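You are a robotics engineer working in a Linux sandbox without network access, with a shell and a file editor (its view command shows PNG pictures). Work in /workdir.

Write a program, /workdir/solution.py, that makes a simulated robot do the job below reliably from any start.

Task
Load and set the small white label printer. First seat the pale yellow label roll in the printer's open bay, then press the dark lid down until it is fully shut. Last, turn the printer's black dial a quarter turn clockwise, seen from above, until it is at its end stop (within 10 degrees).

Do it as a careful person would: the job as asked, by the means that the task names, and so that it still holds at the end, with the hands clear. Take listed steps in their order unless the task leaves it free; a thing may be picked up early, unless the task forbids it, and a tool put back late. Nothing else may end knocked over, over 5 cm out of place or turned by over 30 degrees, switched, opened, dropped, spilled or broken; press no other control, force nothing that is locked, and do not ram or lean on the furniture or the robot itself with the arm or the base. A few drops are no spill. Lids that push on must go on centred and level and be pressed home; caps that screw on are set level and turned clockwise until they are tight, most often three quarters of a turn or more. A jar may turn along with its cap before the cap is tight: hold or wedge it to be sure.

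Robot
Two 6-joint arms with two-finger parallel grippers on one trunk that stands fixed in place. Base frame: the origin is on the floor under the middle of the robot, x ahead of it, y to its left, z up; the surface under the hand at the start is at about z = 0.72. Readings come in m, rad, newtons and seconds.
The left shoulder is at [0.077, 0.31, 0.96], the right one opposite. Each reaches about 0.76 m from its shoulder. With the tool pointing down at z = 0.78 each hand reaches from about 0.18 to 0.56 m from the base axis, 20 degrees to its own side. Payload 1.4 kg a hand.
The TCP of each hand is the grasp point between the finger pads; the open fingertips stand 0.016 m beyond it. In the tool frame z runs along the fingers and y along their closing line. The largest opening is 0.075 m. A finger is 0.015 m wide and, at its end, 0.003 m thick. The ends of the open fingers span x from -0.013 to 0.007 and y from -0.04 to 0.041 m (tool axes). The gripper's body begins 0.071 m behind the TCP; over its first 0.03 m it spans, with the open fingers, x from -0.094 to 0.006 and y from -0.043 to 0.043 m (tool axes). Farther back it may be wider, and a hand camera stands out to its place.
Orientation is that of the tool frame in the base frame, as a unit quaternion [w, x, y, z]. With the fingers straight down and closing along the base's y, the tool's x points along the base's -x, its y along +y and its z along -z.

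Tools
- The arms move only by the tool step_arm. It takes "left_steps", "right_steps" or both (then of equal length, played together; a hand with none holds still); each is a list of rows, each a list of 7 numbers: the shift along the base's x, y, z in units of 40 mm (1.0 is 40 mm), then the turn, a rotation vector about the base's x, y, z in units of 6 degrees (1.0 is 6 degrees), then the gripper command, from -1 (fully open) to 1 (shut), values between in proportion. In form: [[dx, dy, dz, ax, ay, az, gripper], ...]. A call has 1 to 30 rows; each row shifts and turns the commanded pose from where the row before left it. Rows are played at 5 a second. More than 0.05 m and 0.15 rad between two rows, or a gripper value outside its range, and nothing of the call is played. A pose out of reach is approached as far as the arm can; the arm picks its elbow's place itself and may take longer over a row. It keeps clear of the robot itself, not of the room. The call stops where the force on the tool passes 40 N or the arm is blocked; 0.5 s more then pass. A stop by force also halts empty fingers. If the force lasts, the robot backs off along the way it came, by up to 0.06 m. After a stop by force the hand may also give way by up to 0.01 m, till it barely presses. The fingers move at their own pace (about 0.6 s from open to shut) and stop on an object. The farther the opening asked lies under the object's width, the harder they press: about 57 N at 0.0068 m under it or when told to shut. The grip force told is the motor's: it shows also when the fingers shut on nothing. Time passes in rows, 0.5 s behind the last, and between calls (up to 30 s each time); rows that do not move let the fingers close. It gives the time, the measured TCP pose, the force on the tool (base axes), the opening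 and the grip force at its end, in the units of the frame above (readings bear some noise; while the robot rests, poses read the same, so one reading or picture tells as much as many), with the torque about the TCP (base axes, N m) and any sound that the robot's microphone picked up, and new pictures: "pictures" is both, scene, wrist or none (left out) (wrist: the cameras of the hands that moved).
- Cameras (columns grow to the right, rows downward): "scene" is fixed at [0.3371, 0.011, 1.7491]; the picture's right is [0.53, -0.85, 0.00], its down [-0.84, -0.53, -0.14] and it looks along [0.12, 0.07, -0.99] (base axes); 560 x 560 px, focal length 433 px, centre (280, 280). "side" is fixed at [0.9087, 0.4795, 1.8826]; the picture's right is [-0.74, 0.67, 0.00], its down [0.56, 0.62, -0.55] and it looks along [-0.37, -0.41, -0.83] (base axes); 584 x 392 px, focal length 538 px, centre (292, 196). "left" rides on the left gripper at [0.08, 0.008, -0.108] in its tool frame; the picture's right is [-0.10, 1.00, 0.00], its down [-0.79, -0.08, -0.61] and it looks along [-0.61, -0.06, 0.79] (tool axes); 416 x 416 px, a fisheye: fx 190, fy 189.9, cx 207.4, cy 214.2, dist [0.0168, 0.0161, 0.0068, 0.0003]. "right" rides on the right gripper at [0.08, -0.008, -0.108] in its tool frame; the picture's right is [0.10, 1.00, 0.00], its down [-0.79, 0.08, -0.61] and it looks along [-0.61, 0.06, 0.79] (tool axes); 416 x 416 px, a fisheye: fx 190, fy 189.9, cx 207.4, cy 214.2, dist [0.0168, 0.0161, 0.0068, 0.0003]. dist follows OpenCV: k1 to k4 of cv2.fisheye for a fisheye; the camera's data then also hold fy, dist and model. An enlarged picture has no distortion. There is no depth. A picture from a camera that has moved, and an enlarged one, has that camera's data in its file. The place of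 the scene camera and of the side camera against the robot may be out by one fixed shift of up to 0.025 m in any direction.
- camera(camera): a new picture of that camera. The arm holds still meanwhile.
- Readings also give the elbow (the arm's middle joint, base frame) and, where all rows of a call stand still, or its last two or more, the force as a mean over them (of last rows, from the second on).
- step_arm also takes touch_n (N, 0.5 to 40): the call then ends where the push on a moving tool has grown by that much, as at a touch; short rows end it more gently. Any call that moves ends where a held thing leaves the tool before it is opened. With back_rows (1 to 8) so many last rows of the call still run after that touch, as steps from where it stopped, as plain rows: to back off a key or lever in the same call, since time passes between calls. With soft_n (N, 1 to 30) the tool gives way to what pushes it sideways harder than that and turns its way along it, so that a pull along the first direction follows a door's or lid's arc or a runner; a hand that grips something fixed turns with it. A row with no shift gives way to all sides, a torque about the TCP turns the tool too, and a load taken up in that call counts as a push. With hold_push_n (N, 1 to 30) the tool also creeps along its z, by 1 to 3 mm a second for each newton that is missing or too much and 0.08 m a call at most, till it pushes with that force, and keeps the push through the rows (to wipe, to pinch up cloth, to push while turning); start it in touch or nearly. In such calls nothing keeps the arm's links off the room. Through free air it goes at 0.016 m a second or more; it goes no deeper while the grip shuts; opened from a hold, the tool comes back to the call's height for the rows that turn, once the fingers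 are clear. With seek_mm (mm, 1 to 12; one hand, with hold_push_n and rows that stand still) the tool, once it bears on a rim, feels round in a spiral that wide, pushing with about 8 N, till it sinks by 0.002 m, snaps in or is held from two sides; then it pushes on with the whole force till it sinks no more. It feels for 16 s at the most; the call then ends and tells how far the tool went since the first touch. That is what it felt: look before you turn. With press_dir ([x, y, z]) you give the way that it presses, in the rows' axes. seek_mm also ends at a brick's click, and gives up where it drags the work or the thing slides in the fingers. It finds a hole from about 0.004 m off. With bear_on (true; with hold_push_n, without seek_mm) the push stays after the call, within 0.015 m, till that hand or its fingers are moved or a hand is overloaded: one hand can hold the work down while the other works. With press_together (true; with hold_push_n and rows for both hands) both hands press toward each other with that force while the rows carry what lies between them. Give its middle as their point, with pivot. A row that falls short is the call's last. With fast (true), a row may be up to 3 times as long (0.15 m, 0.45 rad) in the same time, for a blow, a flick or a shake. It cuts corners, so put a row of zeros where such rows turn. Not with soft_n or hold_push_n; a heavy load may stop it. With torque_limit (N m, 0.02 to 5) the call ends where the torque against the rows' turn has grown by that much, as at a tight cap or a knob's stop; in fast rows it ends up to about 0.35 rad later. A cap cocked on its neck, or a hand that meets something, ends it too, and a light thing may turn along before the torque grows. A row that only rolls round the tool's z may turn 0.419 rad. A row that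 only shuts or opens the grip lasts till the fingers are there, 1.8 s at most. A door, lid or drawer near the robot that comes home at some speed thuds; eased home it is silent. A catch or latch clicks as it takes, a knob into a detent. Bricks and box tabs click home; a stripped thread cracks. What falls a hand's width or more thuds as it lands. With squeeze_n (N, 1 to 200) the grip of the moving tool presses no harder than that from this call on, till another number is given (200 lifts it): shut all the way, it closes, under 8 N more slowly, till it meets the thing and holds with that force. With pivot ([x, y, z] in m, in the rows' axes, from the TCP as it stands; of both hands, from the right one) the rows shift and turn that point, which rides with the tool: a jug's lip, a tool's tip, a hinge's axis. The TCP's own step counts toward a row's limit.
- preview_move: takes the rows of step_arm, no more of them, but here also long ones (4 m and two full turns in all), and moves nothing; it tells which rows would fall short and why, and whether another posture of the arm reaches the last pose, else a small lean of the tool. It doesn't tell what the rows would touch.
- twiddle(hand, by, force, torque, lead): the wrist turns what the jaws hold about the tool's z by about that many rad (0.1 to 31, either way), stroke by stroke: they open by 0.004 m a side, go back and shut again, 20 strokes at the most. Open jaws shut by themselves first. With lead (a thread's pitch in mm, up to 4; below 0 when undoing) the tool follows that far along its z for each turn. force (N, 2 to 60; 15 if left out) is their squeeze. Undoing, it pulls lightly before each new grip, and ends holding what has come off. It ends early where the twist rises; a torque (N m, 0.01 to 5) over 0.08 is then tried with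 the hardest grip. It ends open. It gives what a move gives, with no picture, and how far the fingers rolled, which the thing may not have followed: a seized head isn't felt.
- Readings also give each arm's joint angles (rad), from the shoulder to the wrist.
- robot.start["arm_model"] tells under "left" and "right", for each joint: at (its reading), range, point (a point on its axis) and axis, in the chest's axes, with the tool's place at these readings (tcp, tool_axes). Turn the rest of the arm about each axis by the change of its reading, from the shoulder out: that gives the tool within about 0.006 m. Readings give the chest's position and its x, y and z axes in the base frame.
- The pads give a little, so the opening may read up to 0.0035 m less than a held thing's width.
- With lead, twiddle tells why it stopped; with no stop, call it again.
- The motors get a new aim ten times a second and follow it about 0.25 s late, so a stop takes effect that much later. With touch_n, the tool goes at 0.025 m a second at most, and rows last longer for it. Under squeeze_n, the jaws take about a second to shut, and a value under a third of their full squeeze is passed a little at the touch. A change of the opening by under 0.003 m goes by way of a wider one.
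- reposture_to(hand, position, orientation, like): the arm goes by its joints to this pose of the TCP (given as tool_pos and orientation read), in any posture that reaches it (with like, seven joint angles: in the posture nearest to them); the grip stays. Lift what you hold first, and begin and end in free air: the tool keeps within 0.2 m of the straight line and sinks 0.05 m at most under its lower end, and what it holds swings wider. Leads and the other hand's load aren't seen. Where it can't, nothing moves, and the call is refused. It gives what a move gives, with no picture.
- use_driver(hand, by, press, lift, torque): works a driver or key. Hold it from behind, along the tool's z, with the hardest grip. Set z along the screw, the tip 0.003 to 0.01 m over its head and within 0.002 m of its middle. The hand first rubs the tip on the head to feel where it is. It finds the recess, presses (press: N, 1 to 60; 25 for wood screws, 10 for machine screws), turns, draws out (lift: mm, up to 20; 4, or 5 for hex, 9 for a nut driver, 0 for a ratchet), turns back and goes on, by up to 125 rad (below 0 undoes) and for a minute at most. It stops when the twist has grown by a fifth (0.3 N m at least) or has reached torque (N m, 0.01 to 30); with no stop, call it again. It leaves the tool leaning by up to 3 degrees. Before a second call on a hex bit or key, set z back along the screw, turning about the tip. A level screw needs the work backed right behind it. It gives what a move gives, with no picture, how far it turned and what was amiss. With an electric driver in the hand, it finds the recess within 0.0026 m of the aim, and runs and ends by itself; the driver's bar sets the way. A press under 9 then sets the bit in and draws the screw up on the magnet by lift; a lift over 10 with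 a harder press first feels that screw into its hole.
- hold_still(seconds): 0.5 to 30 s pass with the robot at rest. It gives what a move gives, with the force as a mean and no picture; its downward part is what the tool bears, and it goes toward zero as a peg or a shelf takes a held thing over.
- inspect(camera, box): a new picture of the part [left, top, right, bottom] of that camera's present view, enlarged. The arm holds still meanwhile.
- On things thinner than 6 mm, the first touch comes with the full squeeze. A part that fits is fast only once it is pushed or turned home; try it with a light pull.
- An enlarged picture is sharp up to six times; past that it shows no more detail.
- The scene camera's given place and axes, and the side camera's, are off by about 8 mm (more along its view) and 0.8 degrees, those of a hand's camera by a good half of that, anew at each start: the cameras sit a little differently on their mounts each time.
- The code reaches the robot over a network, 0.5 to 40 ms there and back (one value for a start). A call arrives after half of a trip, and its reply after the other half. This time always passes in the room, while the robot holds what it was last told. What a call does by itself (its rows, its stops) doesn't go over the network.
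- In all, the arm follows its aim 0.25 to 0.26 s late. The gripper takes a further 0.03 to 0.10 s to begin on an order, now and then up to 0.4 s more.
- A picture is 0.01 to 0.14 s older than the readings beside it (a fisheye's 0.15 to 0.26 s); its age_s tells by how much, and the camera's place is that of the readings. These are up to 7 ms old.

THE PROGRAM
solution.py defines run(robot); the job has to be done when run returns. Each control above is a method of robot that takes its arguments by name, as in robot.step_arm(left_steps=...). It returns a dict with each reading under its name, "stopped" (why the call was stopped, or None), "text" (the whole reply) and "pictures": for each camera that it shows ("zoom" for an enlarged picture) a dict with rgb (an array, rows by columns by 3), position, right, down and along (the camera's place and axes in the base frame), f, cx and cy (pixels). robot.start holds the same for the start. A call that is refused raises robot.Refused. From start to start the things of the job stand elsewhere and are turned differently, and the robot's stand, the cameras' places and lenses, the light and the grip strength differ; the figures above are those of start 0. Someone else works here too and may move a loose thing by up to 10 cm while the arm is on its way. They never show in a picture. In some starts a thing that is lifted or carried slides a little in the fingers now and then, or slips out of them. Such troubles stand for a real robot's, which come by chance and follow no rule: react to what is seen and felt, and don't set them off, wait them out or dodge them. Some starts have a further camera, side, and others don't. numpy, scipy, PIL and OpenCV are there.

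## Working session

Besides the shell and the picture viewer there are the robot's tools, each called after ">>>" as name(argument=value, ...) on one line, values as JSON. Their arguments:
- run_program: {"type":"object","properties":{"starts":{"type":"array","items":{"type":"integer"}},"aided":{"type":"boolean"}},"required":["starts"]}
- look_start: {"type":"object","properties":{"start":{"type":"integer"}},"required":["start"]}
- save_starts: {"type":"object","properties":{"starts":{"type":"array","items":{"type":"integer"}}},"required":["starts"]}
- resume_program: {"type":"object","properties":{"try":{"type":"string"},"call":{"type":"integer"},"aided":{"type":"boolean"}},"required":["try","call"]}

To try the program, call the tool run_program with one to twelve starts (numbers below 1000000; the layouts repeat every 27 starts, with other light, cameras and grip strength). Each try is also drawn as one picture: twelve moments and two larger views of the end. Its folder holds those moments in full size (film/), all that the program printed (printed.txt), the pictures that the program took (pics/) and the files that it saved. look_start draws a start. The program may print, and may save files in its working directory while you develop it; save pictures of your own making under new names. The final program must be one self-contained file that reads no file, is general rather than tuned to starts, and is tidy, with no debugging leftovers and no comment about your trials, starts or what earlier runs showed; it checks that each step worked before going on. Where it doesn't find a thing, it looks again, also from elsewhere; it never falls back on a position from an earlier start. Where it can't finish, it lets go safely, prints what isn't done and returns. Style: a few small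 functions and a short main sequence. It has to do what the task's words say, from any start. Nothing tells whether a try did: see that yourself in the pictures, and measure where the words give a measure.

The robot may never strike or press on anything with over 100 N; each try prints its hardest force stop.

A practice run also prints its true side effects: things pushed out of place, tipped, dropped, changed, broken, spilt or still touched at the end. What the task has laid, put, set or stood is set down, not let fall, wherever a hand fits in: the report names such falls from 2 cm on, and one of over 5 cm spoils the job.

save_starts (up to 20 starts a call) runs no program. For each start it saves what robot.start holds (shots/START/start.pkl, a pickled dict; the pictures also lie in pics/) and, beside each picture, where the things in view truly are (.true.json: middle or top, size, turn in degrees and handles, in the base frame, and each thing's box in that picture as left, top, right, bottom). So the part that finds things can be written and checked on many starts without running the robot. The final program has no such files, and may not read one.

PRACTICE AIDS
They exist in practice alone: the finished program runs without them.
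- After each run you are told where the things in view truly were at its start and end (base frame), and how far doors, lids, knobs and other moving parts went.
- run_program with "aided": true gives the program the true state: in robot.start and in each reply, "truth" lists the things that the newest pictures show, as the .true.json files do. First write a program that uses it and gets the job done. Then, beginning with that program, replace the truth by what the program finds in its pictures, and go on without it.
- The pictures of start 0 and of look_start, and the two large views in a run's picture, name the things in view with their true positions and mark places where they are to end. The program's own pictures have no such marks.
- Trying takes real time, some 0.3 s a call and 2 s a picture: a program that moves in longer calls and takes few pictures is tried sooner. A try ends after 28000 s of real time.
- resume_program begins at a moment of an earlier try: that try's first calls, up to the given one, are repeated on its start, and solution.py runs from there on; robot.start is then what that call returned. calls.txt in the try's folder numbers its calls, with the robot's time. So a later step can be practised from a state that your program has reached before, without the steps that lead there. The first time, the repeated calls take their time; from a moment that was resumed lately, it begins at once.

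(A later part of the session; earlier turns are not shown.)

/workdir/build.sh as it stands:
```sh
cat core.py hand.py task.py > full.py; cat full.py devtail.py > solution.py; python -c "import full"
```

>>> run_program(starts=[36,22], aided=true)

```text
start 36: the program ran to its end; ended at 224 s after 90 calls; force stops 0; side effects: none; picture: runs/020_start36/film.png
truly, at the start (base frame, m): label roll middle [0.527, 0.053, 0.742], turned -159.0 degrees; label roll bay top [0.607, -0.112, 0.732], turned -135.0 degrees; label roll lid middle [0.651, -0.156, 0.855], turned to 105.0 degrees (shut 0.0, open 105.0); price dial middle [0.561, -0.03, 0.777], turned to -30.0 degrees (shut -60.0, open 60.0); print key middle [0.514, -0.073, 0.777], slid to -0.0 (shut 0.0, open 0.002); parcel middle [0.488, -0.304, 0.755], turned -138.0 degrees; marker pen middle [0.359, -0.394, 0.729], turned -60.0 degrees; price label printer middle [0.581, -0.086, 0.759], turned -135.0 degrees; pen pot middle [0.44, -0.479, 0.769], turned -135.0 degrees; price label printer cord middle [0.645, -0.18, 0.751]
truly, at the end (base frame, m): label roll lid middle [0.604, -0.109, 0.801], turned to -0.0 degrees (shut 0.0, open 105.0); price dial middle [0.561, -0.03, 0.777], turned to 59.6 degrees (shut -60.0, open 60.0); marker pen middle [0.359, -0.394, 0.729], turned -60.0 degrees; pen pot middle [0.44, -0.479, 0.769], turned -135.0 degrees; parcel middle [0.488, -0.304, 0.755], turned -138.0 degrees; print key middle [0.514, -0.073, 0.777], slid to -0.0 (shut 0.0, open 0.002); empty tape core middle [0.58, -0.438, 0.73], turned -135.0 degrees
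truly, parts that move: label roll lid turns from 0 (shut) to 105 (open) degrees: 105 at the start, -0 to 105 on the way, -0 at the end; price dial turns from -60 (shut) to 60 (open) degrees: -30 at the start, -30 to 60 on the way, 59.6 at the end; print key slides from 0 (shut) to 2 (open) mm: -0 at the start, -0 to -0 on the way, -0 at the end; sealer arm turns from -18 (shut) to 0 (open) degrees: -18 at the start, -18 to -18 on the way, -18 at the end

start 22: the program ran to its end; ended at 250 s after 91 calls; force stops 0; side effects: none; picture: runs/020_start22/film.png
truly, at the start (base frame, m): label roll middle [0.58, 0.282, 0.742], turned -153.0 degrees; label roll bay top [0.571, -0.006, 0.732], turned -135.0 degrees; label roll lid middle [0.616, -0.05, 0.855], turned to 105.0 degrees (shut 0.0, open 105.0); price dial middle [0.525, 0.076, 0.777], turned to -30.0 degrees (shut -60.0, open 60.0); print key middle [0.479, 0.033, 0.777], slid to -0.0 (shut 0.0, open 0.002); parcel middle [0.453, -0.198, 0.755], turned -138.0 degrees; marker pen middle [0.323, -0.288, 0.729], turned -60.0 degrees; price label printer middle [0.546, 0.02, 0.759], turned -135.0 degrees; pen pot middle [0.405, -0.373, 0.769], turned -135.0 degrees; price label printer cord middle [0.61, -0.074, 0.751]
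truly, at the end (base frame, m): label roll lid middle [0.569, -0.003, 0.801], turned to -0.0 degrees (shut 0.0, open 105.0); price dial middle [0.525, 0.076, 0.777], turned to 57.0 degrees (shut -60.0, open 60.0); marker pen middle [0.323, -0.288, 0.729], turned -60.0 degrees; pen pot middle [0.405, -0.373, 0.769], turned -135.0 degrees; parcel middle [0.453, -0.198, 0.755], turned -138.0 degrees; till zero key middle [0.32, -0.645, 0.823], slid to -0.0 (shut 0.0, open 0.002); till one key middle [0.342, -0.667, 0.823], slid to -0.0 (shut 0.0, open 0.002); embossing lever middle [0.557, -0.472, 0.797], turned to -30.0 degrees (shut -30.0, open 0.0); empty tape core middle [0.545, -0.332, 0.73], turned -135.0 degrees; till cash key middle [0.277, -0.687, 0.823], slid to -0.0 (shut 0.0, open 0.002); till two key middle [0.321, -0.687, 0.823], slid to -0.0 (shut 0.0, open 0.002); till four key middle [0.364, -0.689, 0.823], slid to -0.0 (shut 0.0, open 0.002); till three key middle [0.301, -0.708, 0.823], slid to -0.0 (shut 0.0, open 0.002); embossing press middle [0.546, -0.461, 0.743], turned -135.0 degrees; till five key middle [0.343, -0.709, 0.823], slid to -0.0 (shut 0.0, open 0.002); print key middle [0.479, 0.033, 0.777], slid to -0.0 (shut 0.0, open 0.002)
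truly, parts that move: label roll lid turns from 0 (shut) to 105 (open) degrees: 105 at the start, -0 to 105 on the way, -0 at the end; price dial turns from -60 (shut) to 60 (open) degrees: -30 at the start, -30.5 to 60 on the way, 57 at the end; print key slides from 0 (shut) to 2 (open) mm: -0 at the start, -0 to -0 on the way, -0 at the end; embossing lever turns from -30 (shut) to 0 (open) degrees: -30 at the start, -30 to -30 on the way, -30 at the end; till zero key slides from 0 (shut) to 2 (open) mm: -0 at the start, -0 to -0 on the way, -0 at the end; till one key slides from 0 (shut) to 2 (open) mm: -0 at the start, -0 to -0 on the way, -0 at the end; till cash key slides from 0 (shut) to 2 (open) mm: -0 at the start, -0 to -0 on the way, -0 at the end; till four key slides from 0 (shut) to 2 (open) mm: -0 at the start, -0 to -0 on the way, -0 at the end
From the left camera: the roll cannot be made out
```

```bash
cd /workdir && sh build.sh && wc -l core.py hand.py task.py full.py && cat core.py
```

```text
  447 core.py
  159 hand.py
  287 task.py
  893 full.py
 1786 total
"""Seat the label roll in the printer's bay, shut the lid and turn the dial to its end stop."""
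import copy
import itertools
from collections import namedtuple

import cv2
import numpy as np
from scipy.ndimage import map_coordinates
from scipy.spatial.transform import Rotation

COUNTER_Z = 0.72
WORK_CENTRE, WORK_HALF = (0.52, 0.0), (0.34, 0.5)

# Printer frame: origin under its middle, x to its right, y toward the hinge, z up.
DECK_Z, RIM_Z = 0.0495, 0.078
BAY, BAY_HALF = np.array([0.0, 0.0365, 0.012]), np.array([0.06, 0.045])
FRONT = np.array([0.0, -0.165, 0.0])
HINGE = np.array([0.0, 0.087, 0.082])
LID_LENGTH, LID_OPEN = 0.1015, 105.0
DIAL = np.array([-0.025, -0.0537, DECK_Z])
DISC_TOP, RIDGE_TOP, DIAL_STOP = 0.0065, 0.0208, 60.0
ROLL_RADIUS, ROLL_HEIGHT = 0.026, 0.045

# Tool frame: a finger's sections (z, x of its back edge, thickness) and its outline as the hand's camera sees it.
MAX_OPEN = 0.075
FINGERTIP = np.array([0.002, 0.0, 0.016])
FINGER = np.array([(0.016, -0.002, 0.003), (0.005, -0.013, 0.0055), (-0.0065, -0.026, 0.007), (-0.028, -0.05, 0.015),
                   (-0.045, -0.07, 0.023), (-0.052, -0.094, 0.025), (-0.07, -0.094, 0.027)])
FINGER_OUTLINE = 0.001 * np.array([(5, 23.7, -48), (5, 14.5, -26.5), (5, 6.7, -6.5), (5, 5.5, 3), (5, 2.7, 17.2),
                                   (2, 0.4, 17.2), (-7, -1.2, 6), (-19, -0.4, -6.5), (-45, 2.2, -29)])

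WHITE, BLACK, SLATE, BLUE = (215, 212, 203), (38, 37, 35), (58, 57, 66), (135, 172, 203)
YELLOW, CORE, WOOD, SHADE = (234, 225, 159), (55, 52, 42), (180, 150, 100), (150, 148, 140)
SIDE_LIGHT = np.array([0.62, 0.55, 0.44])
SURE = 0.58


class Trouble(Exception):
    """A step did not go as it should."""


# ---------------------------------------------------------------- geometry

def frame(pos=(0, 0, 0), **turns):
    """A 4x4 pose from a position and turns in degrees about moving axes, in the order given."""
    pose = np.eye(4)
    if turns:
        pose[:3, :3] = Rotation.from_euler(''.join(turns).upper(), [list(turns.values())], degrees=True).as_matrix()[0]
    pose[:3, 3] = pos
    return pose


def tool_frame(pos, heading, tilt, lean=0):
    """The tool pointing down, its tip swung by tilt toward the heading and by lean to the left of that."""
    return frame(pos, z=heading, x=lean, y=180 - tilt)


def shifted(pose, shift):
    return frame(shift) @ pose


def raised(pose, height):
    return shifted(pose, (0, 0, height))


def apply(pose, points):
    return np.asarray(points) @ pose[:3, :3].T + pose[:3, 3]


def nudge(pose, twist, centre):
    """The pose shifted by twist[:3] and turned by twist[3:] about its own point centre."""
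    out = pose.copy()
    out[:3, :3] = Rotation.from_rotvec(twist[3:]).as_matrix() @ pose[:3, :3]
    out[:3, 3] = apply(pose, centre) + twist[:3] - out[:3, :3] @ centre
    return out


def between(start, end):
    """The shift and the rotation vector that lead from one pose to another."""
    return np.r_[end[:3, 3] - start[:3, 3], Rotation.from_matrix(end[:3, :3] @ start[:3, :3].T).as_rotvec()]


def unit(v):
    return v / (np.linalg.norm(v, axis=-1, keepdims=True) + 1e-12)


def bearing(v):
    return np.degrees(np.arctan2(v[1], v[0]))


def wrap(angle):
    return (angle + 180) % 360 - 180


def grid(centre, half, step):
    xs, ys = (np.arange(c - h, c + h + 1e-9, step) for c, h in zip(centre, np.broadcast_to(half, 2)))
    return np.array([(x, y, centre[2]) for x in xs for y in ys])


def tones(rgb):
    """Brightness, blueness and greenness; exposure and colour cast only offset them."""
    r, g, b = np.moveaxis(np.log(np.asarray(rgb, np.float32) + 12), -1, 0)
    return np.stack([(r + g + b) / 3, 2 * (b - g), 5 * (g - r)], -1)


def along_lines(lines, step):
    """Points about a step apart on straight lines given by their ends, and the lines' directions there."""
    span = lines[:, 1] - lines[:, 0]
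    counts = np.maximum(1, np.rint(np.linalg.norm(span, axis=1) / step)).astype(int)
    which = np.repeat(np.arange(len(lines)), counts)
    part = np.concatenate([(np.arange(n) + 0.5) / n for n in counts])
    return lines[which, 0] + part[:, None] * span[which], unit(span)[which]


class Prism:
    """A convex outline between two heights, placed by a pose; share weighs it in comparisons of colour."""

    def __init__(self, outline, heights, colour, pose=None, share=1.0):
        pose = frame() if pose is None else pose
        self.colour, self.share = np.array(colour, float), share
        self.foot, self.top = (apply(pose, [(*p, z) for p in outline]) for z in heights)
        up = pose[:3, 2]
        self.normals = np.vstack([unit(np.cross(np.roll(self.foot, -1, 0) - self.foot, up)), up, -up])
        self.offsets = np.sum(self.normals * np.vstack([self.foot, self.top[0], self.foot[0]]), 1)

    def distance(self, points):
        beyond = self.normals @ points.T - self.offsets[:, None]
        side, end = beyond[:-2].max(0), beyond[-2:].max(0)
        return np.where((side > 0) & (end > 0), np.hypot(side, end), np.maximum(side, end))

    def hides(self, points, eye):
        """Which points lie behind this solid, seen from the eye."""
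        rate = self.normals @ (eye - points).T + 1e-12
        cross = (self.offsets[:, None] - 3e-4 - self.normals @ points.T) / rate
        return np.where(rate < 0, cross, 0).max(0) < np.where(rate > 0, cross, 1).min(0)

    def edges(self, eye):
        """The ends of the edges that can show from the eye; a round side shows only its silhouette."""
        facing = (self.normals @ eye > self.offsets)[:-2]
        upright = (facing != np.roll(facing, 1)) | (len(facing) == 4)
        rings = [np.stack([ring, np.roll(ring, -1, 0)], 1) for ring in (self.foot, self.top)]
        return np.vstack(rings + [np.stack([self.foot, self.top], 1)[upright]])

    def surface(self, density, rng):
        """Points spread over the faces, with their normals and their colours in light from above."""
        foot, top = self.foot, self.top
        foot_on, top_on = np.roll(foot, -1, 0), np.roll(top, -1, 0)
        triangles = np.vstack([np.stack(np.broadcast_arrays(*corners), 1) for corners in (
            (foot, foot_on, top), (top_on, top, foot_on), (top, top_on, top.mean(0)), (foot_on, foot, foot.mean(0)))])
        normals = np.cross(triangles[:, 1] - triangles[:, 0], triangles[:, 2] - triangles[:, 0])
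        area, count = np.cumsum(np.linalg.norm(normals, axis=1)), int(density * self.share) + 1
        pick = np.searchsorted(area, (np.arange(count) + 0.5) / count * area[-1])
        points = np.einsum('ij,ijk->ik', rng.dirichlet(np.ones(3), count), triangles[pick])
        normals = unit(normals[pick])
        return points, normals, self.colour * (SIDE_LIGHT + (1 - SIDE_LIGHT) * np.clip(normals[:, 2:], 0, 1))


def box(x, y, z, colour, pose=None, share=1.0):
    return Prism([(x[0], y[0]), (x[1], y[0]), (x[1], y[1]), (x[0], y[1])], z, colour, pose, share)


def cylinder(radius, z, colour, pose=None, share=1.0):
    angle = np.linspace(0, 2 * np.pi, 32, endpoint=False)
    return Prism(radius * np.c_[np.cos(angle), np.sin(angle)], z, colour, pose, share)


# ---------------------------------------------------------------- models of the things

class Model:
    """A thing's solids and the patch of ground around it."""

    def __init__(self, solids, ground=None, step=0.003):
        self.solids, self.ground, self.step, self.samples = solids, ground, step, {}
        corners = [np.vstack([s.foot, s.top]) for s in solids]
        self.corners, self.centre = np.vstack(corners), np.mean([c.mean(0) for c in corners], 0)

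    def clearance(self, points):
        return min(s.distance(points).min() for s in self.solids)

    def visible(self, points, eye):
        return ~np.any([s.hides(points, eye) for s in self.solids], 0)

    def patches(self, eye, density):
        """Visible surface points and the tones expected there."""
        if density not in self.samples:
            rng = np.random.default_rng(0)
            parts = [s.surface(density, rng) for s in [*self.solids, self.ground] if s]
            self.samples[density] = [np.vstack(column) for column in zip(*parts)]
        points, normals, colours = self.samples[density]
        keep = np.flatnonzero(np.sum(unit(eye - points) * normals, 1) > 0.15)
        keep = keep[self.visible(points[keep], eye)]
        return points[keep], tones(colours[keep])

    def contours(self, eye):
        """Visible points on the edges, and the edges' directions."""
        points, tangents = along_lines(np.vstack([s.edges(eye) for s in self.solids]), self.step)
        keep = self.visible(points, eye)
        return points[keep], tangents[keep]


class Fingers:
    """The dark outline of the two open fingers against whatever lies behind them."""
    centre = np.zeros(3)

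    def __init__(self, opening):
        line = FINGER_OUTLINE + (0, opening / 2, 0)
        lines = [np.stack([one[:-1], one[1:]], 1) for one in (line, line[::-1] * (1, -1, 1))]
        self.points, self.tangents = along_lines(np.vstack(lines), 0.002)

    def contours(self, eye):
        return self.points, self.tangents

    def patches(self, eye, density):
        out = unit(np.cross(self.tangents, eye - self.points))
        points = np.vstack([self.points + gap * out for gap in (-0.0012, 0.0012, 0.003)])
        return points, tones(np.repeat([BLACK, (150, 145, 135), (150, 145, 135)], len(out), 0))


def lid_frame(angle):
    return frame(HINGE, x=-angle)


def printer_model(lid):
    wide, deep, high = (-0.065, 0.065), (-0.0085, 0.0815), (0, RIM_Z)
    return Model([box(wide, (-0.0865, -0.0135), (0, DECK_Z), WHITE, share=5),
                  box(wide, (-0.0135, -0.0085), high, WHITE), box(wide, (0.0815, 0.0865), high, WHITE),
                  box((-0.065, -0.06), deep, high, WHITE), box((0.06, 0.065), deep, high, WHITE),
                  box((-0.06, 0.06), deep, (0, BAY[2]), WHITE, share=2),
                  box((0.0238, 0.0532), (-0.066, -0.0468), (DECK_Z, 0.0603), BLUE, share=1.2),
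                  cylinder(0.0145, (0, DISC_TOP), BLACK, frame(DIAL), 1.2),
                  box((-0.016, 0.016), (-0.099, -0.09), (0.0025, 0.016), SLATE, lid_frame(lid), 0.1),
                  box(wide, (-LID_LENGTH, 0), (-0.0025, 0.0025), SLATE, lid_frame(lid), 3)],
                 box((-0.095, 0.095), (-0.12, 0.07), (-0.001, 0), WOOD, share=5))


def dial_model():
    """The dial on its deck: disc, ridge, the ridge's lit top and the white mark, which points along y."""
    return Model([cylinder(0.0137, (0, DISC_TOP), (52, 52, 50), share=6),
                  box((-0.0027, 0.0027), (-0.0126, 0.0126), (DISC_TOP, RIDGE_TOP), (32, 32, 30), share=16),
                  box((-0.00185, 0.00185), (-0.0117, 0.0117), (RIDGE_TOP, RIDGE_TOP + 4e-4), (76, 76, 74), share=8),
                  box((-0.001, 0.001), (0.0023, 0.0113), (RIDGE_TOP + 4e-4, RIDGE_TOP + 8e-4), (240, 240, 235), share=4)],
                 cylinder(0.02, (-0.001, 0), (190, 188, 180), share=8), step=0.001)


def middle_height(lying):
    return ROLL_RADIUS if lying else ROLL_HEIGHT / 2


def roll_model(ground=WOOD, lying=False):
    """The roll about its middle, standing or lying along its x, on a ground of that colour or in the air."""
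    half, pose = ROLL_HEIGHT / 2, frame(y=90 * lying)
    ends = [cylinder(0.0076, z, CORE, pose, 0.5) for z in ((half, half + 4e-4), (-half - 4e-4, -half))]
    below = middle_height(lying)
    return Model([cylinder(ROLL_RADIUS, (-half, half), YELLOW, pose, 7), *ends],
                 ground and cylinder(0.052, (-below - 0.001, -below), ground, share=5), step=0.002)


def hand_parts(opening):
    """Points on the two fingers, the gripper's body and its camera, in the tool frame."""
    heights = np.arange(0.016, -0.071, -0.004)
    back, thick = (np.interp(-heights, -FINGER[:, 0], FINGER[:, k]) for k in (1, 2))
    finger = np.array([(x, opening / 2 + y, z) for z, b, t in zip(heights, back, thick)
                       for x in np.linspace(b, 0.007, 4) for y in (0, t)])
    body = np.array(list(itertools.product(np.linspace(-0.094, 0.006, 5), np.linspace(-0.055, 0.055, 5), (-0.068, -0.1))))
    cube = apply(frame((0.092, 0, -0.124), y=-37.5), list(itertools.product((-0.012, 0.012), (-0.02, 0, 0.02), (-0.012, 0.012))))
    stalk = np.linspace((0, 0, -0.119), (0.08, 0, -0.119), 9)
    return [finger, finger * (1, -1, 1), body, np.vstack([cube, stalk])]


# ---------------------------------------------------------------- fitting models to pictures

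def camera_pose(picture):
    pose = frame(picture['position'])
    pose[:3, :3] = Rotation.from_matrix(np.column_stack([picture[k] for k in ('right', 'down', 'along')])).as_matrix()
    return pose


class View:
    """A picture, the pose of its camera and a mask of the part that shows the room."""

    def __init__(self, picture, pose):
        self.camera, self.pose = picture, pose
        self.rgb = np.asarray(picture['rgb'], np.float32)
        self.tones = tones(cv2.GaussianBlur(self.rgb, (0, 0), 0.8))
        self.open = np.zeros(self.rgb.shape[:2], np.uint8)
        self.open[3:-3, 3:-3] = 1
        if 'dist' in picture:
            rows, cols = np.indices(self.open.shape)
            self.open[np.hypot(cols - picture['cx'], rows - picture['cy']) > 1.14 * picture['f']] = 0

    def project(self, points):
        """Pixel indices (column, row) of points in the base frame."""
        cam = self.camera
        x, y, z = self.pose[:3, :3].T @ (points.reshape(-1, 3) - self.pose[:3, 3]).T
        if 'dist' in cam:
            off = np.sqrt(x * x + y * y) + 1e-12
            theta = np.arctan2(off, z)
            scale = theta * np.polyval([*cam['dist'][::-1], 1], theta ** 2) / off
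        else:
            scale = 1 / np.maximum(z, 1e-3)
        pixels = x * scale * cam['f'] + cam['cx'], y * scale * cam.get('fy', cam['f']) + cam['cy']
        return np.stack(pixels, -1).reshape(*points.shape[:-1], 2) - 0.5

    def index(self, pixels):
        height, width = self.open.shape
        cols, rows = (np.clip(pixels[..., k] + 0.5, 0, n - 1).astype(np.int32) for k, n in enumerate((width, height)))
        return rows * width + cols

    def shows(self, points):
        return self.open.take(self.index(self.project(points))) > 0

    def cut(self, points, only=False):
        """The view without, or else with only, what lies behind the convex body around these points."""
        hull = cv2.convexHull(np.clip(self.project(points), -3000, 3000).astype(np.int32))
        behind = cv2.polylines(cv2.fillConvexPoly(np.zeros_like(self.open), hull, 1), [hull], True, int(not only), 5)
        view = copy.copy(self)
        view.open = self.open * (behind == only)
        return view

    def sample(self, pixels):
        at = [pixels[..., 1], pixels[..., 0]]
        return np.stack([map_coordinates(self.rgb[..., k], at, order=1, mode='nearest') for k in range(3)], -1)

    def eye_in(self, pose):
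        return apply(np.linalg.inv(pose), self.pose[:3, 3])

    def box_around(self, point, radius):
        """The box of pixels around a ball, for an enlarged picture."""
        pixels = self.project(point + radius * np.vstack([self.pose[:3, :2].T, -self.pose[:3, :2].T]))
        corners = np.clip([pixels.min(0), pixels.max(0) + 1], 0, self.open.shape[::-1])
        return [int(v) for v in corners.ravel()]


def likeness(view, points, expected, needed=0.5):
    """Agreement (up to 1) of seen and expected tones for several placings of the points, of which a share must show."""
    index = view.index(view.project(points))
    shown = view.open.take(index).astype(np.float32)
    seen = view.tones.reshape(-1, 3).take(index, 0) * shown[..., None]
    count = shown.sum(1) + 1e-6
    seen_sum, expected_sum = np.ones(len(expected), np.float32) @ seen, shown @ expected
    seen = seen.reshape(len(seen), -1)
    both = seen @ expected.ravel() - (seen_sum * expected_sum).sum(1) / count
    power = np.einsum('ij,ij->i', seen, seen) + shown @ (expected ** 2).sum(1)
    power -= (seen_sum ** 2 + expected_sum ** 2).sum(1) / count
    return np.minimum(1, count / (needed * len(expected) + 1)) * 2 * both / (power + 0.01 * count)


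def likeness_at(view, model, pose):
    points, expected = model.patches(view.eye_in(pose), 120)
    return likeness(view, apply(pose, points)[None], expected)[0]


def scan(view, model, spots, headings):
    """Poses among the spots and headings, the likeliest first and no two alike."""
    cells = np.floor(spots[:, :2] / 0.2) @ (1, 1000)
    found, given = [], []
    for cell, heading in itertools.product(np.unique(cells), headings):
        group = spots[cells == cell]
        pose = frame(group.mean(0), z=heading)
        points, expected = model.patches(view.eye_in(pose), 16)
        scores = likeness(view, points @ pose[:3, :3].T + group[:, None], expected, needed=1)
        found += [(scores[i], group[i], heading) for i in np.argsort(-scores)[:10]]
    for _, spot, heading in sorted(found, key=lambda f: -f[0]):
        if all(np.linalg.norm(spot - place) > 0.03 or abs(wrap(heading - turn)) > 45 for place, turn in given):
            given.append((spot, heading))
            yield frame(spot, z=heading)


def search(view, model, pose, spread):
    """The pose near the given one whose colours agree best with the picture, by a cross-entropy search."""
    rng = np.random.default_rng(0)
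    mean, cov = np.zeros(6), np.diag(np.square(spread) + 1e-12)
    for step in range(10):
        if step % 4 == 0:
            points, expected = model.patches(view.eye_in(nudge(pose, mean, model.centre)), 50)
            points = (points - model.centre) @ pose[:3, :3].T
        twists = rng.multivariate_normal(mean, cov, 1200 if step == 0 else 300)
        turned = points @ Rotation.from_rotvec(twists[:, 3:]).as_matrix().transpose(0, 2, 1)
        scores = likeness(view, turned + (apply(pose, model.centre) + twists[:, :3])[:, None], expected)
        scores -= 0.002 * np.sum((twists / (np.asarray(spread) + 1e-5)) ** 2, 1)
        best = twists[np.argsort(-scores)[:25]]
        mean, cov = best.mean(0), 0.3 * cov + 0.9 * np.cov(best.T)
    return nudge(pose, mean, model.centre)


def edge_offsets(view, points, tangents, reach):
    """For each contour point: its pixel, its normal, the way to the picture's edge and the trust in that (0 to 1)."""
    pixels = view.project(points)
    along = unit(view.project(points + 1e-4 * tangents) - pixels)
    normals = along[:, ::-1] * (1, -1)
    steps = np.arange(-reach - 1, reach + 1.01, 0.5)
    line = pixels[:, None] + steps[:, None] * normals[:, None]
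    profile = np.sqrt(5 + np.mean([view.sample(line + k * along[:, None]) for k in (-1.5, 0, 1.5)], 0))
    slope = np.linalg.norm(profile[:, 2:] - profile[:, :-2], axis=2)
    before, here, after, steps = slope[:, :-2], slope[:, 1:-1], slope[:, 2:], steps[2:-2]
    peaks = here * ((here >= before) & (here > after))
    at = np.arange(len(points)), np.argmax(peaks * np.exp(-0.5 * (steps / (0.6 * reach)) ** 2), 1)
    fraction = (after[at] - before[at]) / (np.abs(2 * here[at] - before[at] - after[at]) + 1e-6)
    trust = np.where(view.open.take(view.index(line)).all(1), np.minimum(peaks[at] / 1.2, 1), np.nan)
    return pixels, normals, steps[at[1]] + 0.25 * np.clip(fraction, -1, 1), trust


def align(view, model, pose, guess, spread):
    """The pose that puts the model's edges on the picture's, and the share of its edges that then match."""
    stiffness = (np.asarray(spread) + 1e-6) ** -2
    for reach in (8, 6, 5, 4, 3, 3, 2, 2):
        points, tangents = model.contours(view.eye_in(pose))
        pixels, normals, offset, trust = edge_offsets(view, apply(pose, points), tangents @ pose[:3, :3].T, reach)
        moved = [view.project(apply(nudge(pose, 1e-5 * e, model.centre), points)) for e in np.eye(6)]
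        slope = np.stack([np.sum((m - pixels) * normals, 1) / 1e-5 for m in moved], 1)
        strayed = between(guess @ frame(model.centre), pose @ frame(model.centre))
        step = np.zeros(6)
        for _ in range(8):
            weight = 0.3 * np.nan_to_num(trust) / (1 + ((offset - slope @ step) / (0.35 * reach)) ** 2) ** 2
            step = np.linalg.solve((slope.T * weight) @ slope + np.diag(stiffness),
                                   (slope.T * weight) @ offset - stiffness * strayed)
        pose = nudge(pose, step, model.centre)
    matched = (np.abs(offset - slope @ step) < 1.2) & (trust > 0.2)
    return pose, matched.sum() / max(np.isfinite(trust).sum(), 0.3 * len(points), 1)


def fit(view, model, guess, spread):
    """The model's pose near the guess, and how well its edges and colours match the picture (up to 1)."""
    fits = [align(view, model, start, guess, spread) for start in (guess, search(view, model, guess, spread))]
    return max(((pose, edges * likeness_at(view, model, pose)) for pose, edges in fits), key=lambda f: f[1])


def best_fit(fits, sure=SURE):
    """The first of the (result, quality) pairs that is sure, or else the best one."""
    best = None, -np.inf
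    for candidate in fits:
        best = max(best, candidate, key=lambda f: f[1])
        if best[1] > sure:
            break
    return best


def find(view, model, spots, headings, spread, count):
    """The best fit of the model from so many of the likeliest spots and headings."""
    return best_fit(fit(view, model, pose, spread) for pose in itertools.islice(scan(view, model, spots, headings), count))


def made_out(found, least, name):
    result, quality = found
    if quality < least:
        raise Trouble(f'the {name} cannot be made out')
    return result
```

```bash
cd /workdir && cat hand.py && cat task.py
```

```text
# ---------------------------------------------------------------- the arms

WRIST, WRIST_LINK, SHOULDER_OUT, ARM_SPAN = (-0.044, 0, -0.166), 0.074, 0.02, 0.516
ROW_UNITS = np.repeat([0.04, np.radians(6)], 3)
MOST_LAG = np.array([0.02, 0.02, 0.045, 0.09, 0.09, 0.09])
PARK, CARRY_HEIGHT = np.array([0.25, 0.33, 1.02]), 0.13
HELD_WIDTH, LET_GO, ASTRIDE = 0.038, 0.062, 0.032


class Hand:
    """One arm, its readings corrected by what its camera has seen."""

    def __init__(self, robot, side):
        self.robot, self.side, self.reading = robot, side, robot.start
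        self.base = np.add(robot.start['chest position'], (*robot.start['arm_model'][side]['point'][0][:2], 0))
        self.offset, self.skew, self.lag = np.zeros(3), frame(), np.zeros(6)
        self.aim, self.opening, self.taken_at = self.read_pose(), MAX_OPEN, None
        picture = robot.start['pictures'][side]
        fingers, _ = fit(View(picture, camera_pose(picture)), Fingers(self.width), self.aim, [0.004] * 6)
        self.mount = np.linalg.inv(fingers) @ camera_pose(picture)

    def read(self, name):
        return np.asarray(self.reading[f'{self.side}_{name}'])

    def read_pose(self):
        pose = frame(self.read('tool_pos'))
        pose[:3, :3] = Rotation.from_quat(np.roll(self.read('orientation'), -1)).as_matrix()
        return pose

    @property
    def width(self):
        return float(self.read('gripper_width'))

    @property
    def pose(self):
        return shifted(self.read_pose(), self.offset) @ self.skew

    def correct(self, true):
        """Take this as the tool's true pose."""
        read = self.read_pose()
        self.offset = (true - read)[:3, 3]
        self.skew[:3, :3] = read[:3, :3].T @ true[:3, :3]

    def as_read(self, pose):
        return shifted(pose, -self.offset) @ self.skew.T

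    def view(self):
        """A new picture, less the part that the fingers and the gripper's body hide."""
        view = View(self.robot.camera(camera=self.side)['pictures'][self.side], self.pose @ self.mount)
        for part in hand_parts(self.width)[:3]:
            view = view.cut(apply(self.pose, part))
        return view

    def radial(self, point):
        return bearing(point - self.base)

    def slack(self, pose):
        """How much farther the arm could stretch with its tool at this pose."""
        pose = self.as_read(pose)
        wrist = apply(pose, WRIST) - self.base
        out = unit(wrist * (1, 1, 0))
        link = -unit(out * (out @ pose[:3, 2]) + (0, 0, pose[2, 2]))
        return ARM_SPAN - np.linalg.norm(wrist + WRIST_LINK * link - SHOULDER_OUT * out)

    def first_in_reach(self, poses, spare):
        """The first of the poses that leaves the arm so much to spare, or else the nearest."""
        return max(poses, key=lambda pose: min(self.slack(pose), spare))

    def reaching(self, pose, spare=0.03):
        """The pose, drawn in toward the shoulder as far as the arm needs to get there."""
        inward = unit((self.base - pose[:3, 3]) * (1, 1, 0))
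        return self.first_in_reach([shifted(pose, way * inward) for way in np.arange(0, 0.15, 0.003)], spare)

    def drive(self, aims, pace=0.03, rest=2):
        """Lead the commanded pose through the aims in straight lines."""
        rows, grip = [], 1 - 2 * self.opening / MAX_OPEN
        for aim in aims:
            step = between(self.aim, aim)
            count = int(max(np.linalg.norm(step[:3]) / pace, np.linalg.norm(step[3:]) / 0.1)) + 1
            rows += [[*(step / count / ROW_UNITS).tolist(), grip]] * count
            self.aim = aim
        rows += [[0] * 6 + [grip]] * rest
        for first in range(0, len(rows), 30):
            self.reading = self.robot.step_arm(**{f'{self.side}_steps': rows[first:first + 30]})
            short = self.reading['stopped'] or 'out of reach' in self.reading['text']
            if short:
                self.aim, self.lag = self.read_pose(), np.zeros(6)
            if self.taken_at is not None and self.width < HELD_WIDTH:
                self.taken_at = None
                raise Trouble('the roll slipped out of the fingers')
            if short:
                raise Trouble(self.reading['stopped'] or f'the {self.side} arm cannot reach that far')

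    def travel(self, *goals, pace=0.03):
        self.lag = np.zeros(6)
        self.drive([self.as_read(goal) for goal in goals], pace)

    def step(self, goal, pace=0.03):
        """A short move that allows for the lag found so far."""
        self.drive([nudge(self.as_read(goal), self.lag, np.zeros(3))], pace)

    def settle(self, goal, within=0.003, tries=5):
        """Go to the pose, leading the soft joints by as much as they lag; returns the distance left."""
        for _ in range(tries):
            self.step(goal)
            missing = between(self.pose, goal)
            error = np.abs(missing * (1, 1, 1, 0.1, 0.1, 0.1)).max()
            if error < within:
                break
            self.lag = np.clip(self.lag + 0.8 * missing, -MOST_LAG, MOST_LAG)
        if error > 0.015:
            raise Trouble(f'something is in the way of the {self.side} hand')
        return error

    def swing_up(self, height):
        """Rise by the shoulder alone, so that the friction of the other joints cannot bend the path."""
        arm = apply(self.aim, WRIST) - self.base
        turn = np.cross(arm, (0, 0, 1)) * height / np.sum(arm[:2] ** 2)
        shoulder = apply(np.linalg.inv(self.aim), self.base)
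        self.drive([nudge(self.aim, np.r_[0, 0, 0, turn], shoulder)], pace=0.015)

    def grip(self, opening):
        self.opening, self.taken_at = opening, None
        self.drive([], rest=6)

    def take(self):
        self.grip(0)
        if self.width < HELD_WIDTH:
            self.grip(MAX_OPEN)
            raise Trouble('the fingers missed the roll')
        self.taken_at = self.pose

    def carry(self, goal):
        """Lift what is held over the printer's rim and bring it to the pose."""
        if self.pose[2, 3] < self.taken_at[2, 3] + CARRY_HEIGHT / 2:
            self.swing_up(0.05)
        lifted = raised(self.pose, self.taken_at[2, 3] + CARRY_HEIGHT - self.pose[2, 3])
        self.travel(self.reaching(lifted, 0.02), self.reaching(goal, 0.02))

    def set_down(self, goal):
        """Lower what is held until it rests at the pose, and let go of it."""
        self.settle(self.reaching(raised(goal, 0.08), 0.015), 0.005)
        self.settle(raised(goal, 0.04), 0.004)
        self.settle(raised(goal, 0.012))
        self.settle(raised(goal, -0.002), 0.004, tries=2)
        self.grip(LET_GO)

    def withdraw(self):
        """Put back what is still held, rise clear of the things and draw back out of the cameras' way."""
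        if self.taken_at is not None:
            self.carry(raised(self.taken_at, CARRY_HEIGHT))
            self.set_down(self.taken_at)
        if self.pose[2, 3] < COUNTER_Z + 0.15:
            self.swing_up(0.08)
        home = tool_frame(PARK * (1, np.sign(self.base[1]), 1), 0, 0)
        if np.linalg.norm(between(self.pose, home)) > 0.06:
            self.travel(home)


# ---------------------------------------------------------------- looking the job over

Overview = namedtuple('Overview', 'wide close printer')
Roll = namedtuple('Roll', 'pose lying')


def overhead_views(robot, hands):
    """Views of the counter with the names of their cameras: the fixed ones, then each hand's from two places."""
    for name in ('scene', 'side'):
        if name in robot.start['pictures']:
            picture = robot.camera(camera=name)['pictures'][name]
            yield View(picture, camera_pose(picture)), name
    for hand in hands:
        for heading in -np.sign(hand.base[1]) * np.array([35, 10]):
            hand.travel(tool_frame(apply(frame(hand.base, z=heading), (0.5, 0, 0.04)), heading, 35))
            yield hand.view(), hand.side
        hand.withdraw()


def overview(robot, wide, camera):
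    """The printer in a view of the counter, made sure of in an enlarged picture."""
    def search_for(lid):
        spots = grid((*WORK_CENTRE, COUNTER_Z), WORK_HALF, 0.016)
        pose, quality = find(wide, printer_model(lid), spots, range(0, 360, 20), [0.01] * 5 + [0.15], 8)
        return (pose, lid), quality

    printer, lid = made_out(best_fit(map(search_for, (LID_OPEN, 0))), 0.42, 'printer')
    picture = robot.inspect(camera=camera, box=wide.box_around(apply(printer, (0, 0, 0.05)), 0.15))['pictures']['zoom']
    close = View(picture, wide.pose @ np.linalg.inv(camera_pose(wide.camera)) @ camera_pose(picture))
    for _ in range(2):
        printer, _ = fit(close, printer_model(lid), printer, [0.005] * 3 + [0.02] * 3)
    return Overview(wide, close, printer)


def survey(robot, hands, read):
    """The printer's pose on the counter and what read tells of it, from the first view that shows both."""
    for view, camera in overhead_views(robot, hands):
        try:
            seen = overview(robot, view, camera)
            state = read(seen)
        except (Trouble, robot.Refused) as unclear:
            print(f'From the {camera} camera: {unclear}')
            continue
        for hand in hands:
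            hand.withdraw()
        return frame((*seen.printer[:2, 3], COUNTER_Z), z=bearing(seen.printer[:, 0])), state
    raise Trouble('no camera gives a clear view')


def find_roll(view, spots, lying, ground=WOOD):
    """The best fit of the roll with its middle near one of the spots."""
    spread = [0.008] * 3 + [0.02, 0.02, 0.2 * lying]
    return find(view, roll_model(ground, lying), spots, range(0, 180, 30 if lying else 180), spread, 3)


def read_roll(seen):
    """How the roll stands or lies, in the printer's frame: in the bay, on the counter or on the deck."""
    level = frame(seen.printer[:3, 3], z=bearing(seen.printer[:, 0]))
    mouth = grid((0, BAY[1], RIM_Z), BAY_HALF, 0.03)
    places = [(seen.close.cut(apply(seen.printer, mouth), only=True), grid(BAY, BAY_HALF - 0.022, 0.003), SHADE),
              (seen.wide.cut(apply(seen.printer, printer_model(0).corners)), grid((0, 0, 0), 0.45, 0.007), WOOD),
              (seen.close, grid((0, -0.06, DECK_Z), (0.065, 0.026), 0.003), SHADE)]

    def search_for(lying, place):
        view, spots, ground = place
        spots = spots + (0, 0, middle_height(lying))
        pose, quality = find_roll(view, apply(level, spots), lying, ground)
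        pose = np.linalg.inv(level) @ pose
        return Roll(frame((*pose[:2, 3], spots[0, 2]), z=bearing(pose[:, 0])), lying), quality

    return made_out(best_fit(itertools.starmap(search_for, itertools.product((False, True), places)), 0.45), 0.36, 'roll')


def read_lid(seen):
    """Whether the lid is shut: then its whole place is evenly dark, with nothing of the rim or the roll showing."""
    lid, deck = (apply(seen.printer, spots) for spots in (grid((0, BAY[1], HINGE[2] + 0.0025), (0.062, 0.047), 0.002),
                                                          grid((0, -0.05, DECK_Z), (0.06, 0.032), 0.004)))
    if seen.close.shows(np.vstack([lid, deck])).mean() < 0.98:
        raise Trouble('the lid is not in full view')
    lid, deck = (seen.close.sample(seen.close.project(points)).mean(1) for points in (lid, deck))
    dark, light = np.percentile(lid, (10, 96))
    return light < 0.8 * np.percentile(deck, 70) and light < 1.9 * dark


def read_dial(seen):
    """The dial's angle, clockwise from the printer's y."""
    model, heading = dial_model(), bearing(seen.printer[:, 0])
    guesses = [frame(apply(seen.printer, DIAL), z=heading - angle) for angle in range(-50, 61, 22)]
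    fits = [fit(seen.close, model, guess, [0.002] * 3 + [0, 0, 0.15]) for guess in guesses]
    return wrap(heading - bearing(made_out(best_fit(fits, sure=1), 0.3, 'dial')[:, 0]))


def sight_printer(hand, view, printer, lid, reach=0.0):
    """Correct the hand's height and turn by a view of the printer; returns the printer as this hand finds it."""
    spots, spread = grid(printer[:3, 3], reach, 0.008), [0.015] * 3 + [0.05] * 3
    seen = made_out(find(view, printer_model(lid), spots, [bearing(printer[:, 0])], spread, 3), 0.3, 'printer')
    true = printer @ np.linalg.inv(seen) @ hand.pose
    error = between(true, hand.read_pose())
    if abs(error[2]) > 0.035 or np.linalg.norm(error[3:]) > 0.2:
        raise Trouble('the printer does not stand as it did')
    slide = error[:3] * (1, 1, 0)
    hand.correct(shifted(true, slide))
    return shifted(printer, slide)


def sight_roll(hand, roll, within, least=0.3):
    """The roll as the hand's camera finds it, provided that it is still within so much of its place."""
    pose, quality = find_roll(hand.view(), grid(roll.pose[:3, 3], 0.01 + within, 0.005), roll.lying)
    if quality < least or np.linalg.norm(between(roll.pose, pose)[:3]) > within:
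        raise Trouble('the roll is not where it was')
    return Roll(frame(pose[:3, 3], z=bearing(pose[:, 0])), roll.lying)


# ---------------------------------------------------------------- the three steps

Plan = namedtuple('Plan', 'room hand grasp seat spot')
ENOUGH_ROOM = 0.006


def on_roll(middle, heading, tilt):
    """The tool at a roll, the fingers' front edges passing a little above its middle."""
    return tool_frame(middle + (0, 0, 0.006 + 0.007 / np.sin(np.radians(tilt))), heading, tilt)


def plan_move(hand, printer, roll, place):
    """The grasp, and the tool's pose and the roll's middle at the place, with the most room at one common tilt."""
    obstacles = Model([*printer_model(LID_OPEN).solids, cylinder(0.0137, (0, RIDGE_TOP), BLACK, frame(DIAL))])

    def room(pose, opening):
        points = apply(np.linalg.inv(printer) @ pose, np.vstack(hand_parts(opening)))
        points = np.vstack([points, points + (0, 0, 0.04)])
        return min(obstacles.clearance(points), points[:, 2].min(), hand.slack(pose) / 2.2, 2 * ENOUGH_ROOM)

    middle = roll.pose[:3, 3]
    turns = (0, 15, -15, 30, -30, 45, -45)
    if roll.lying:
        across = wrap(2 * (bearing(roll.pose[:, 1]) - hand.radial(middle))) / 2
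        turns = (across, across + 15, across - 15)
    spots = [(place + (-turn / 2000, back, middle_height(roll.lying)), 90 + turn)
             for back in (0, 0.003, 0.006, 0.009) for turn in (0, 5, -5, 10, -10)]
    plans = []
    for tilt in range(28, 53, 2):
        grasps = [on_roll(middle, hand.radial(middle) + turn, tilt) for turn in turns]
        grasp = max(grasps, key=lambda pose: room(pose, MAX_OPEN))
        seats = [(on_roll(spot, heading, tilt), spot) for spot, heading in spots]
        seat, spot = max(seats, key=lambda s: room(printer @ s[0], LET_GO))
        plans.append(Plan(min(room(grasp, MAX_OPEN), room(printer @ seat, LET_GO)), hand, grasp, seat, spot))
    return max(plans, key=lambda plan: plan.room)


def choose_move(hands, printer, roll):
    """The hand to take the roll and the place to bring it to: the bay, or first the front if that gains room."""
    def best_plan(roll, place):
        nearest_first = sorted(hands, key=lambda hand: np.linalg.norm(roll.pose[:3, 3] - hand.base))
        return max((plan_move(hand, printer, roll, place) for hand in nearest_first), key=lambda p: min(p.room, ENOUGH_ROOM))

    direct = best_plan(roll, BAY)
    if direct.room < ENOUGH_ROOM:
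        fetched = Roll(printer @ frame(FRONT + (0, 0, middle_height(roll.lying))), roll.lying)
        fetch, load = best_plan(roll, FRONT), best_plan(fetched, BAY)
        if min(fetch.room, load.room) > direct.room + 0.001:
            return fetch.hand, FRONT
    if direct.room < -0.003:
        raise Trouble('neither hand can get at the roll')
    return direct.hand, BAY


def pick_roll(hand, printer, roll, place):
    """Come down on the roll, looking at each stage, and take it; returns the plan and the roll in the tool's frame."""
    plan = plan_move(hand, printer, roll, place)
    for height, within in ((0.12, 0.035), (0.05, 0.02)):
        hand.travel(hand.reaching(raised(plan.grasp, height)))
        roll = sight_roll(hand, roll, within)
        plan = plan_move(hand, printer, roll, place)
    hand.settle(plan.grasp, 0.002)
    roll = sight_roll(hand, roll, 0.008, least=0.15)
    hand.take()
    return plan, np.linalg.inv(hand.pose) @ roll.pose


def load_roll(hands, printer, roll):
    """Take the roll, see how it sits in the fingers and where the printer is, and set it down."""
    hand, place = choose_move(hands, printer, Roll(printer @ roll.pose, roll.lying))
    hand.opening = MAX_OPEN
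    along_arm = frame(printer[:3, 3], z=hand.radial(printer[:3, 3]))
    hand.travel(hand.reaching(along_arm @ tool_frame((-0.065, 0, 0.17), 0, 30), 0.05))
    printer = sight_printer(hand, hand.view(), printer, LID_OPEN, 0.048)
    plan, held = pick_roll(hand, printer, Roll(printer @ roll.pose, roll.lying), place)
    hand.carry(printer @ shifted(plan.seat, (0, -0.025, 0.11)))
    view, model, guess = hand.view(), roll_model(None, roll.lying), hand.pose @ held
    fits = [align(view, model, raised(guess, -sunk), guess, [0.005] * 3 + [0.06] * 3) for sunk in (0, 0.005, 0.01)]
    seen, _ = max(fits, key=lambda f: f[1])
    held = np.linalg.inv(hand.pose) @ seen
    printer = sight_printer(hand, view.cut(apply(seen, model.corners)), printer, LID_OPEN)
    hand.set_down(printer @ shifted(plan.seat, plan.spot - apply(plan.seat, held[:3, 3])))


def roll_is_seated(roll):
    return np.all(np.abs(roll.pose[:3, 3] - BAY) < (*BAY_HALF, 0.03))


def facing(hands, printer, heading):
    """The hand whose arm, reaching for the printer, points most nearly along the heading."""
    return min(hands, key=lambda hand: abs(wrap(hand.radial(printer[:3, 3]) - heading)))


def with_tip_at(point, pose):
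    return shifted(pose, point - apply(pose, FINGERTIP))


def shut_lid(hands, printer, _):
    """Swing the lid over from behind with the shut fingertips, then press it home."""
    heading = bearing(printer[:, 1]) + 75
    hand = facing(hands, printer, heading)

    def over_lid(angle, gap):
        tip = apply(printer @ lid_frame(angle), (0.04, -0.08, 0.0025 + gap))
        return hand.first_in_reach([with_tip_at(tip, tool_frame(tip, heading, tilt)) for tilt in range(25, 55)], 0.03)

    hand.opening = 0
    hand.travel(hand.reaching(tool_frame(apply(printer, (0.1, 0.06, 0.22)), heading, 25), 0.05))
    printer = sight_printer(hand, hand.view(), printer, LID_OPEN, 0.048)
    hand.travel(hand.reaching(raised(over_lid(LID_OPEN, 0.03), 0.07)))
    hand.settle(over_lid(LID_OPEN, 0.03), 0.004)
    hand.travel(*[over_lid(angle, 0.002) for angle in np.arange(LID_OPEN, 10, -15)], pace=0.01)
    hand.settle(over_lid(0, 0.01), 0.004)
    hand.step(over_lid(0, -0.012), pace=0.006)


def turn_dial(hands, printer, dial):
    """Straddle the dial's ridge, close lightly on it and turn until the soft wrist bears against the stop."""
    hand = facing(hands, printer, bearing(printer[:, 1]))

    def on_dial(angle, height=0.0):
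        tip = apply(printer, DIAL + (0, 0, DISC_TOP + 0.007 + height))
        leans = sorted(range(-30, 31), key=abs)
        poses = [with_tip_at(tip, tool_frame(tip, bearing(printer[:, 1]) - angle, tilt, lean)) for lean in leans]
        return hand.first_in_reach(poses, 0.025)

    hand.opening = ASTRIDE
    hand.travel(hand.reaching(printer @ tool_frame(DIAL + (0, 0, 0.1), 120, 25), 0.04))
    printer = sight_printer(hand, hand.view(), printer, 0, 0.048)
    above = apply(printer, DIAL + (0, 0, 0.05))
    tilt = max(range(20, 46), key=lambda t: min(hand.slack(tool_frame(above, hand.radial(above), t)), 0.035))
    hand.settle(on_dial(dial, 0.03), 0.004)
    printer = sight_printer(hand, hand.view(), printer, 0)
    if hand.settle(on_dial(dial), 0.002) > 0.005:
        raise Trouble("the fingers did not get astride the dial's ridge")
    path = [on_dial(angle) for angle in np.linspace(dial, DIAL_STOP + 8, 9)[1:]]
    try:
        hand.grip(0.0072 + 0.01 * abs(path[-1][2, 1]))
        for pose in path:
            hand.step(pose)
    finally:
        hand.grip(ASTRIDE)


# ---------------------------------------------------------------- the job

def carry_out(robot, hands, read, is_done, act, tries=8):
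    """Draw back, look and act on what is seen, until a look shows that the step is done; tells whether it did."""
    for tries_left in range(tries, -1, -1):
        try:
            for hand in hands:
                hand.withdraw()
            printer, state = survey(robot, hands, read)
            if is_done(state):
                return True
            if tries_left:
                act(hands, printer, state)
        except (Trouble, robot.Refused) as trouble:
            print(f'Trouble: {trouble}')
    return False


def run(robot):
    hands = Hand(robot, 'left'), Hand(robot, 'right')
    steps = {'seating the roll': (read_roll, roll_is_seated, load_roll),
             'shutting the lid': (read_lid, bool, shut_lid),
             'turning the dial': (read_dial, lambda dial: dial > DIAL_STOP - 5, turn_dial)}
    for done, step in enumerate(steps.values()):
        if not carry_out(robot, hands, *step):
            print(f'Not done: {", ".join(list(steps)[done:])}.')
            return
    print('Done: the roll is seated, the lid is shut and the dial is at its stop.')
```

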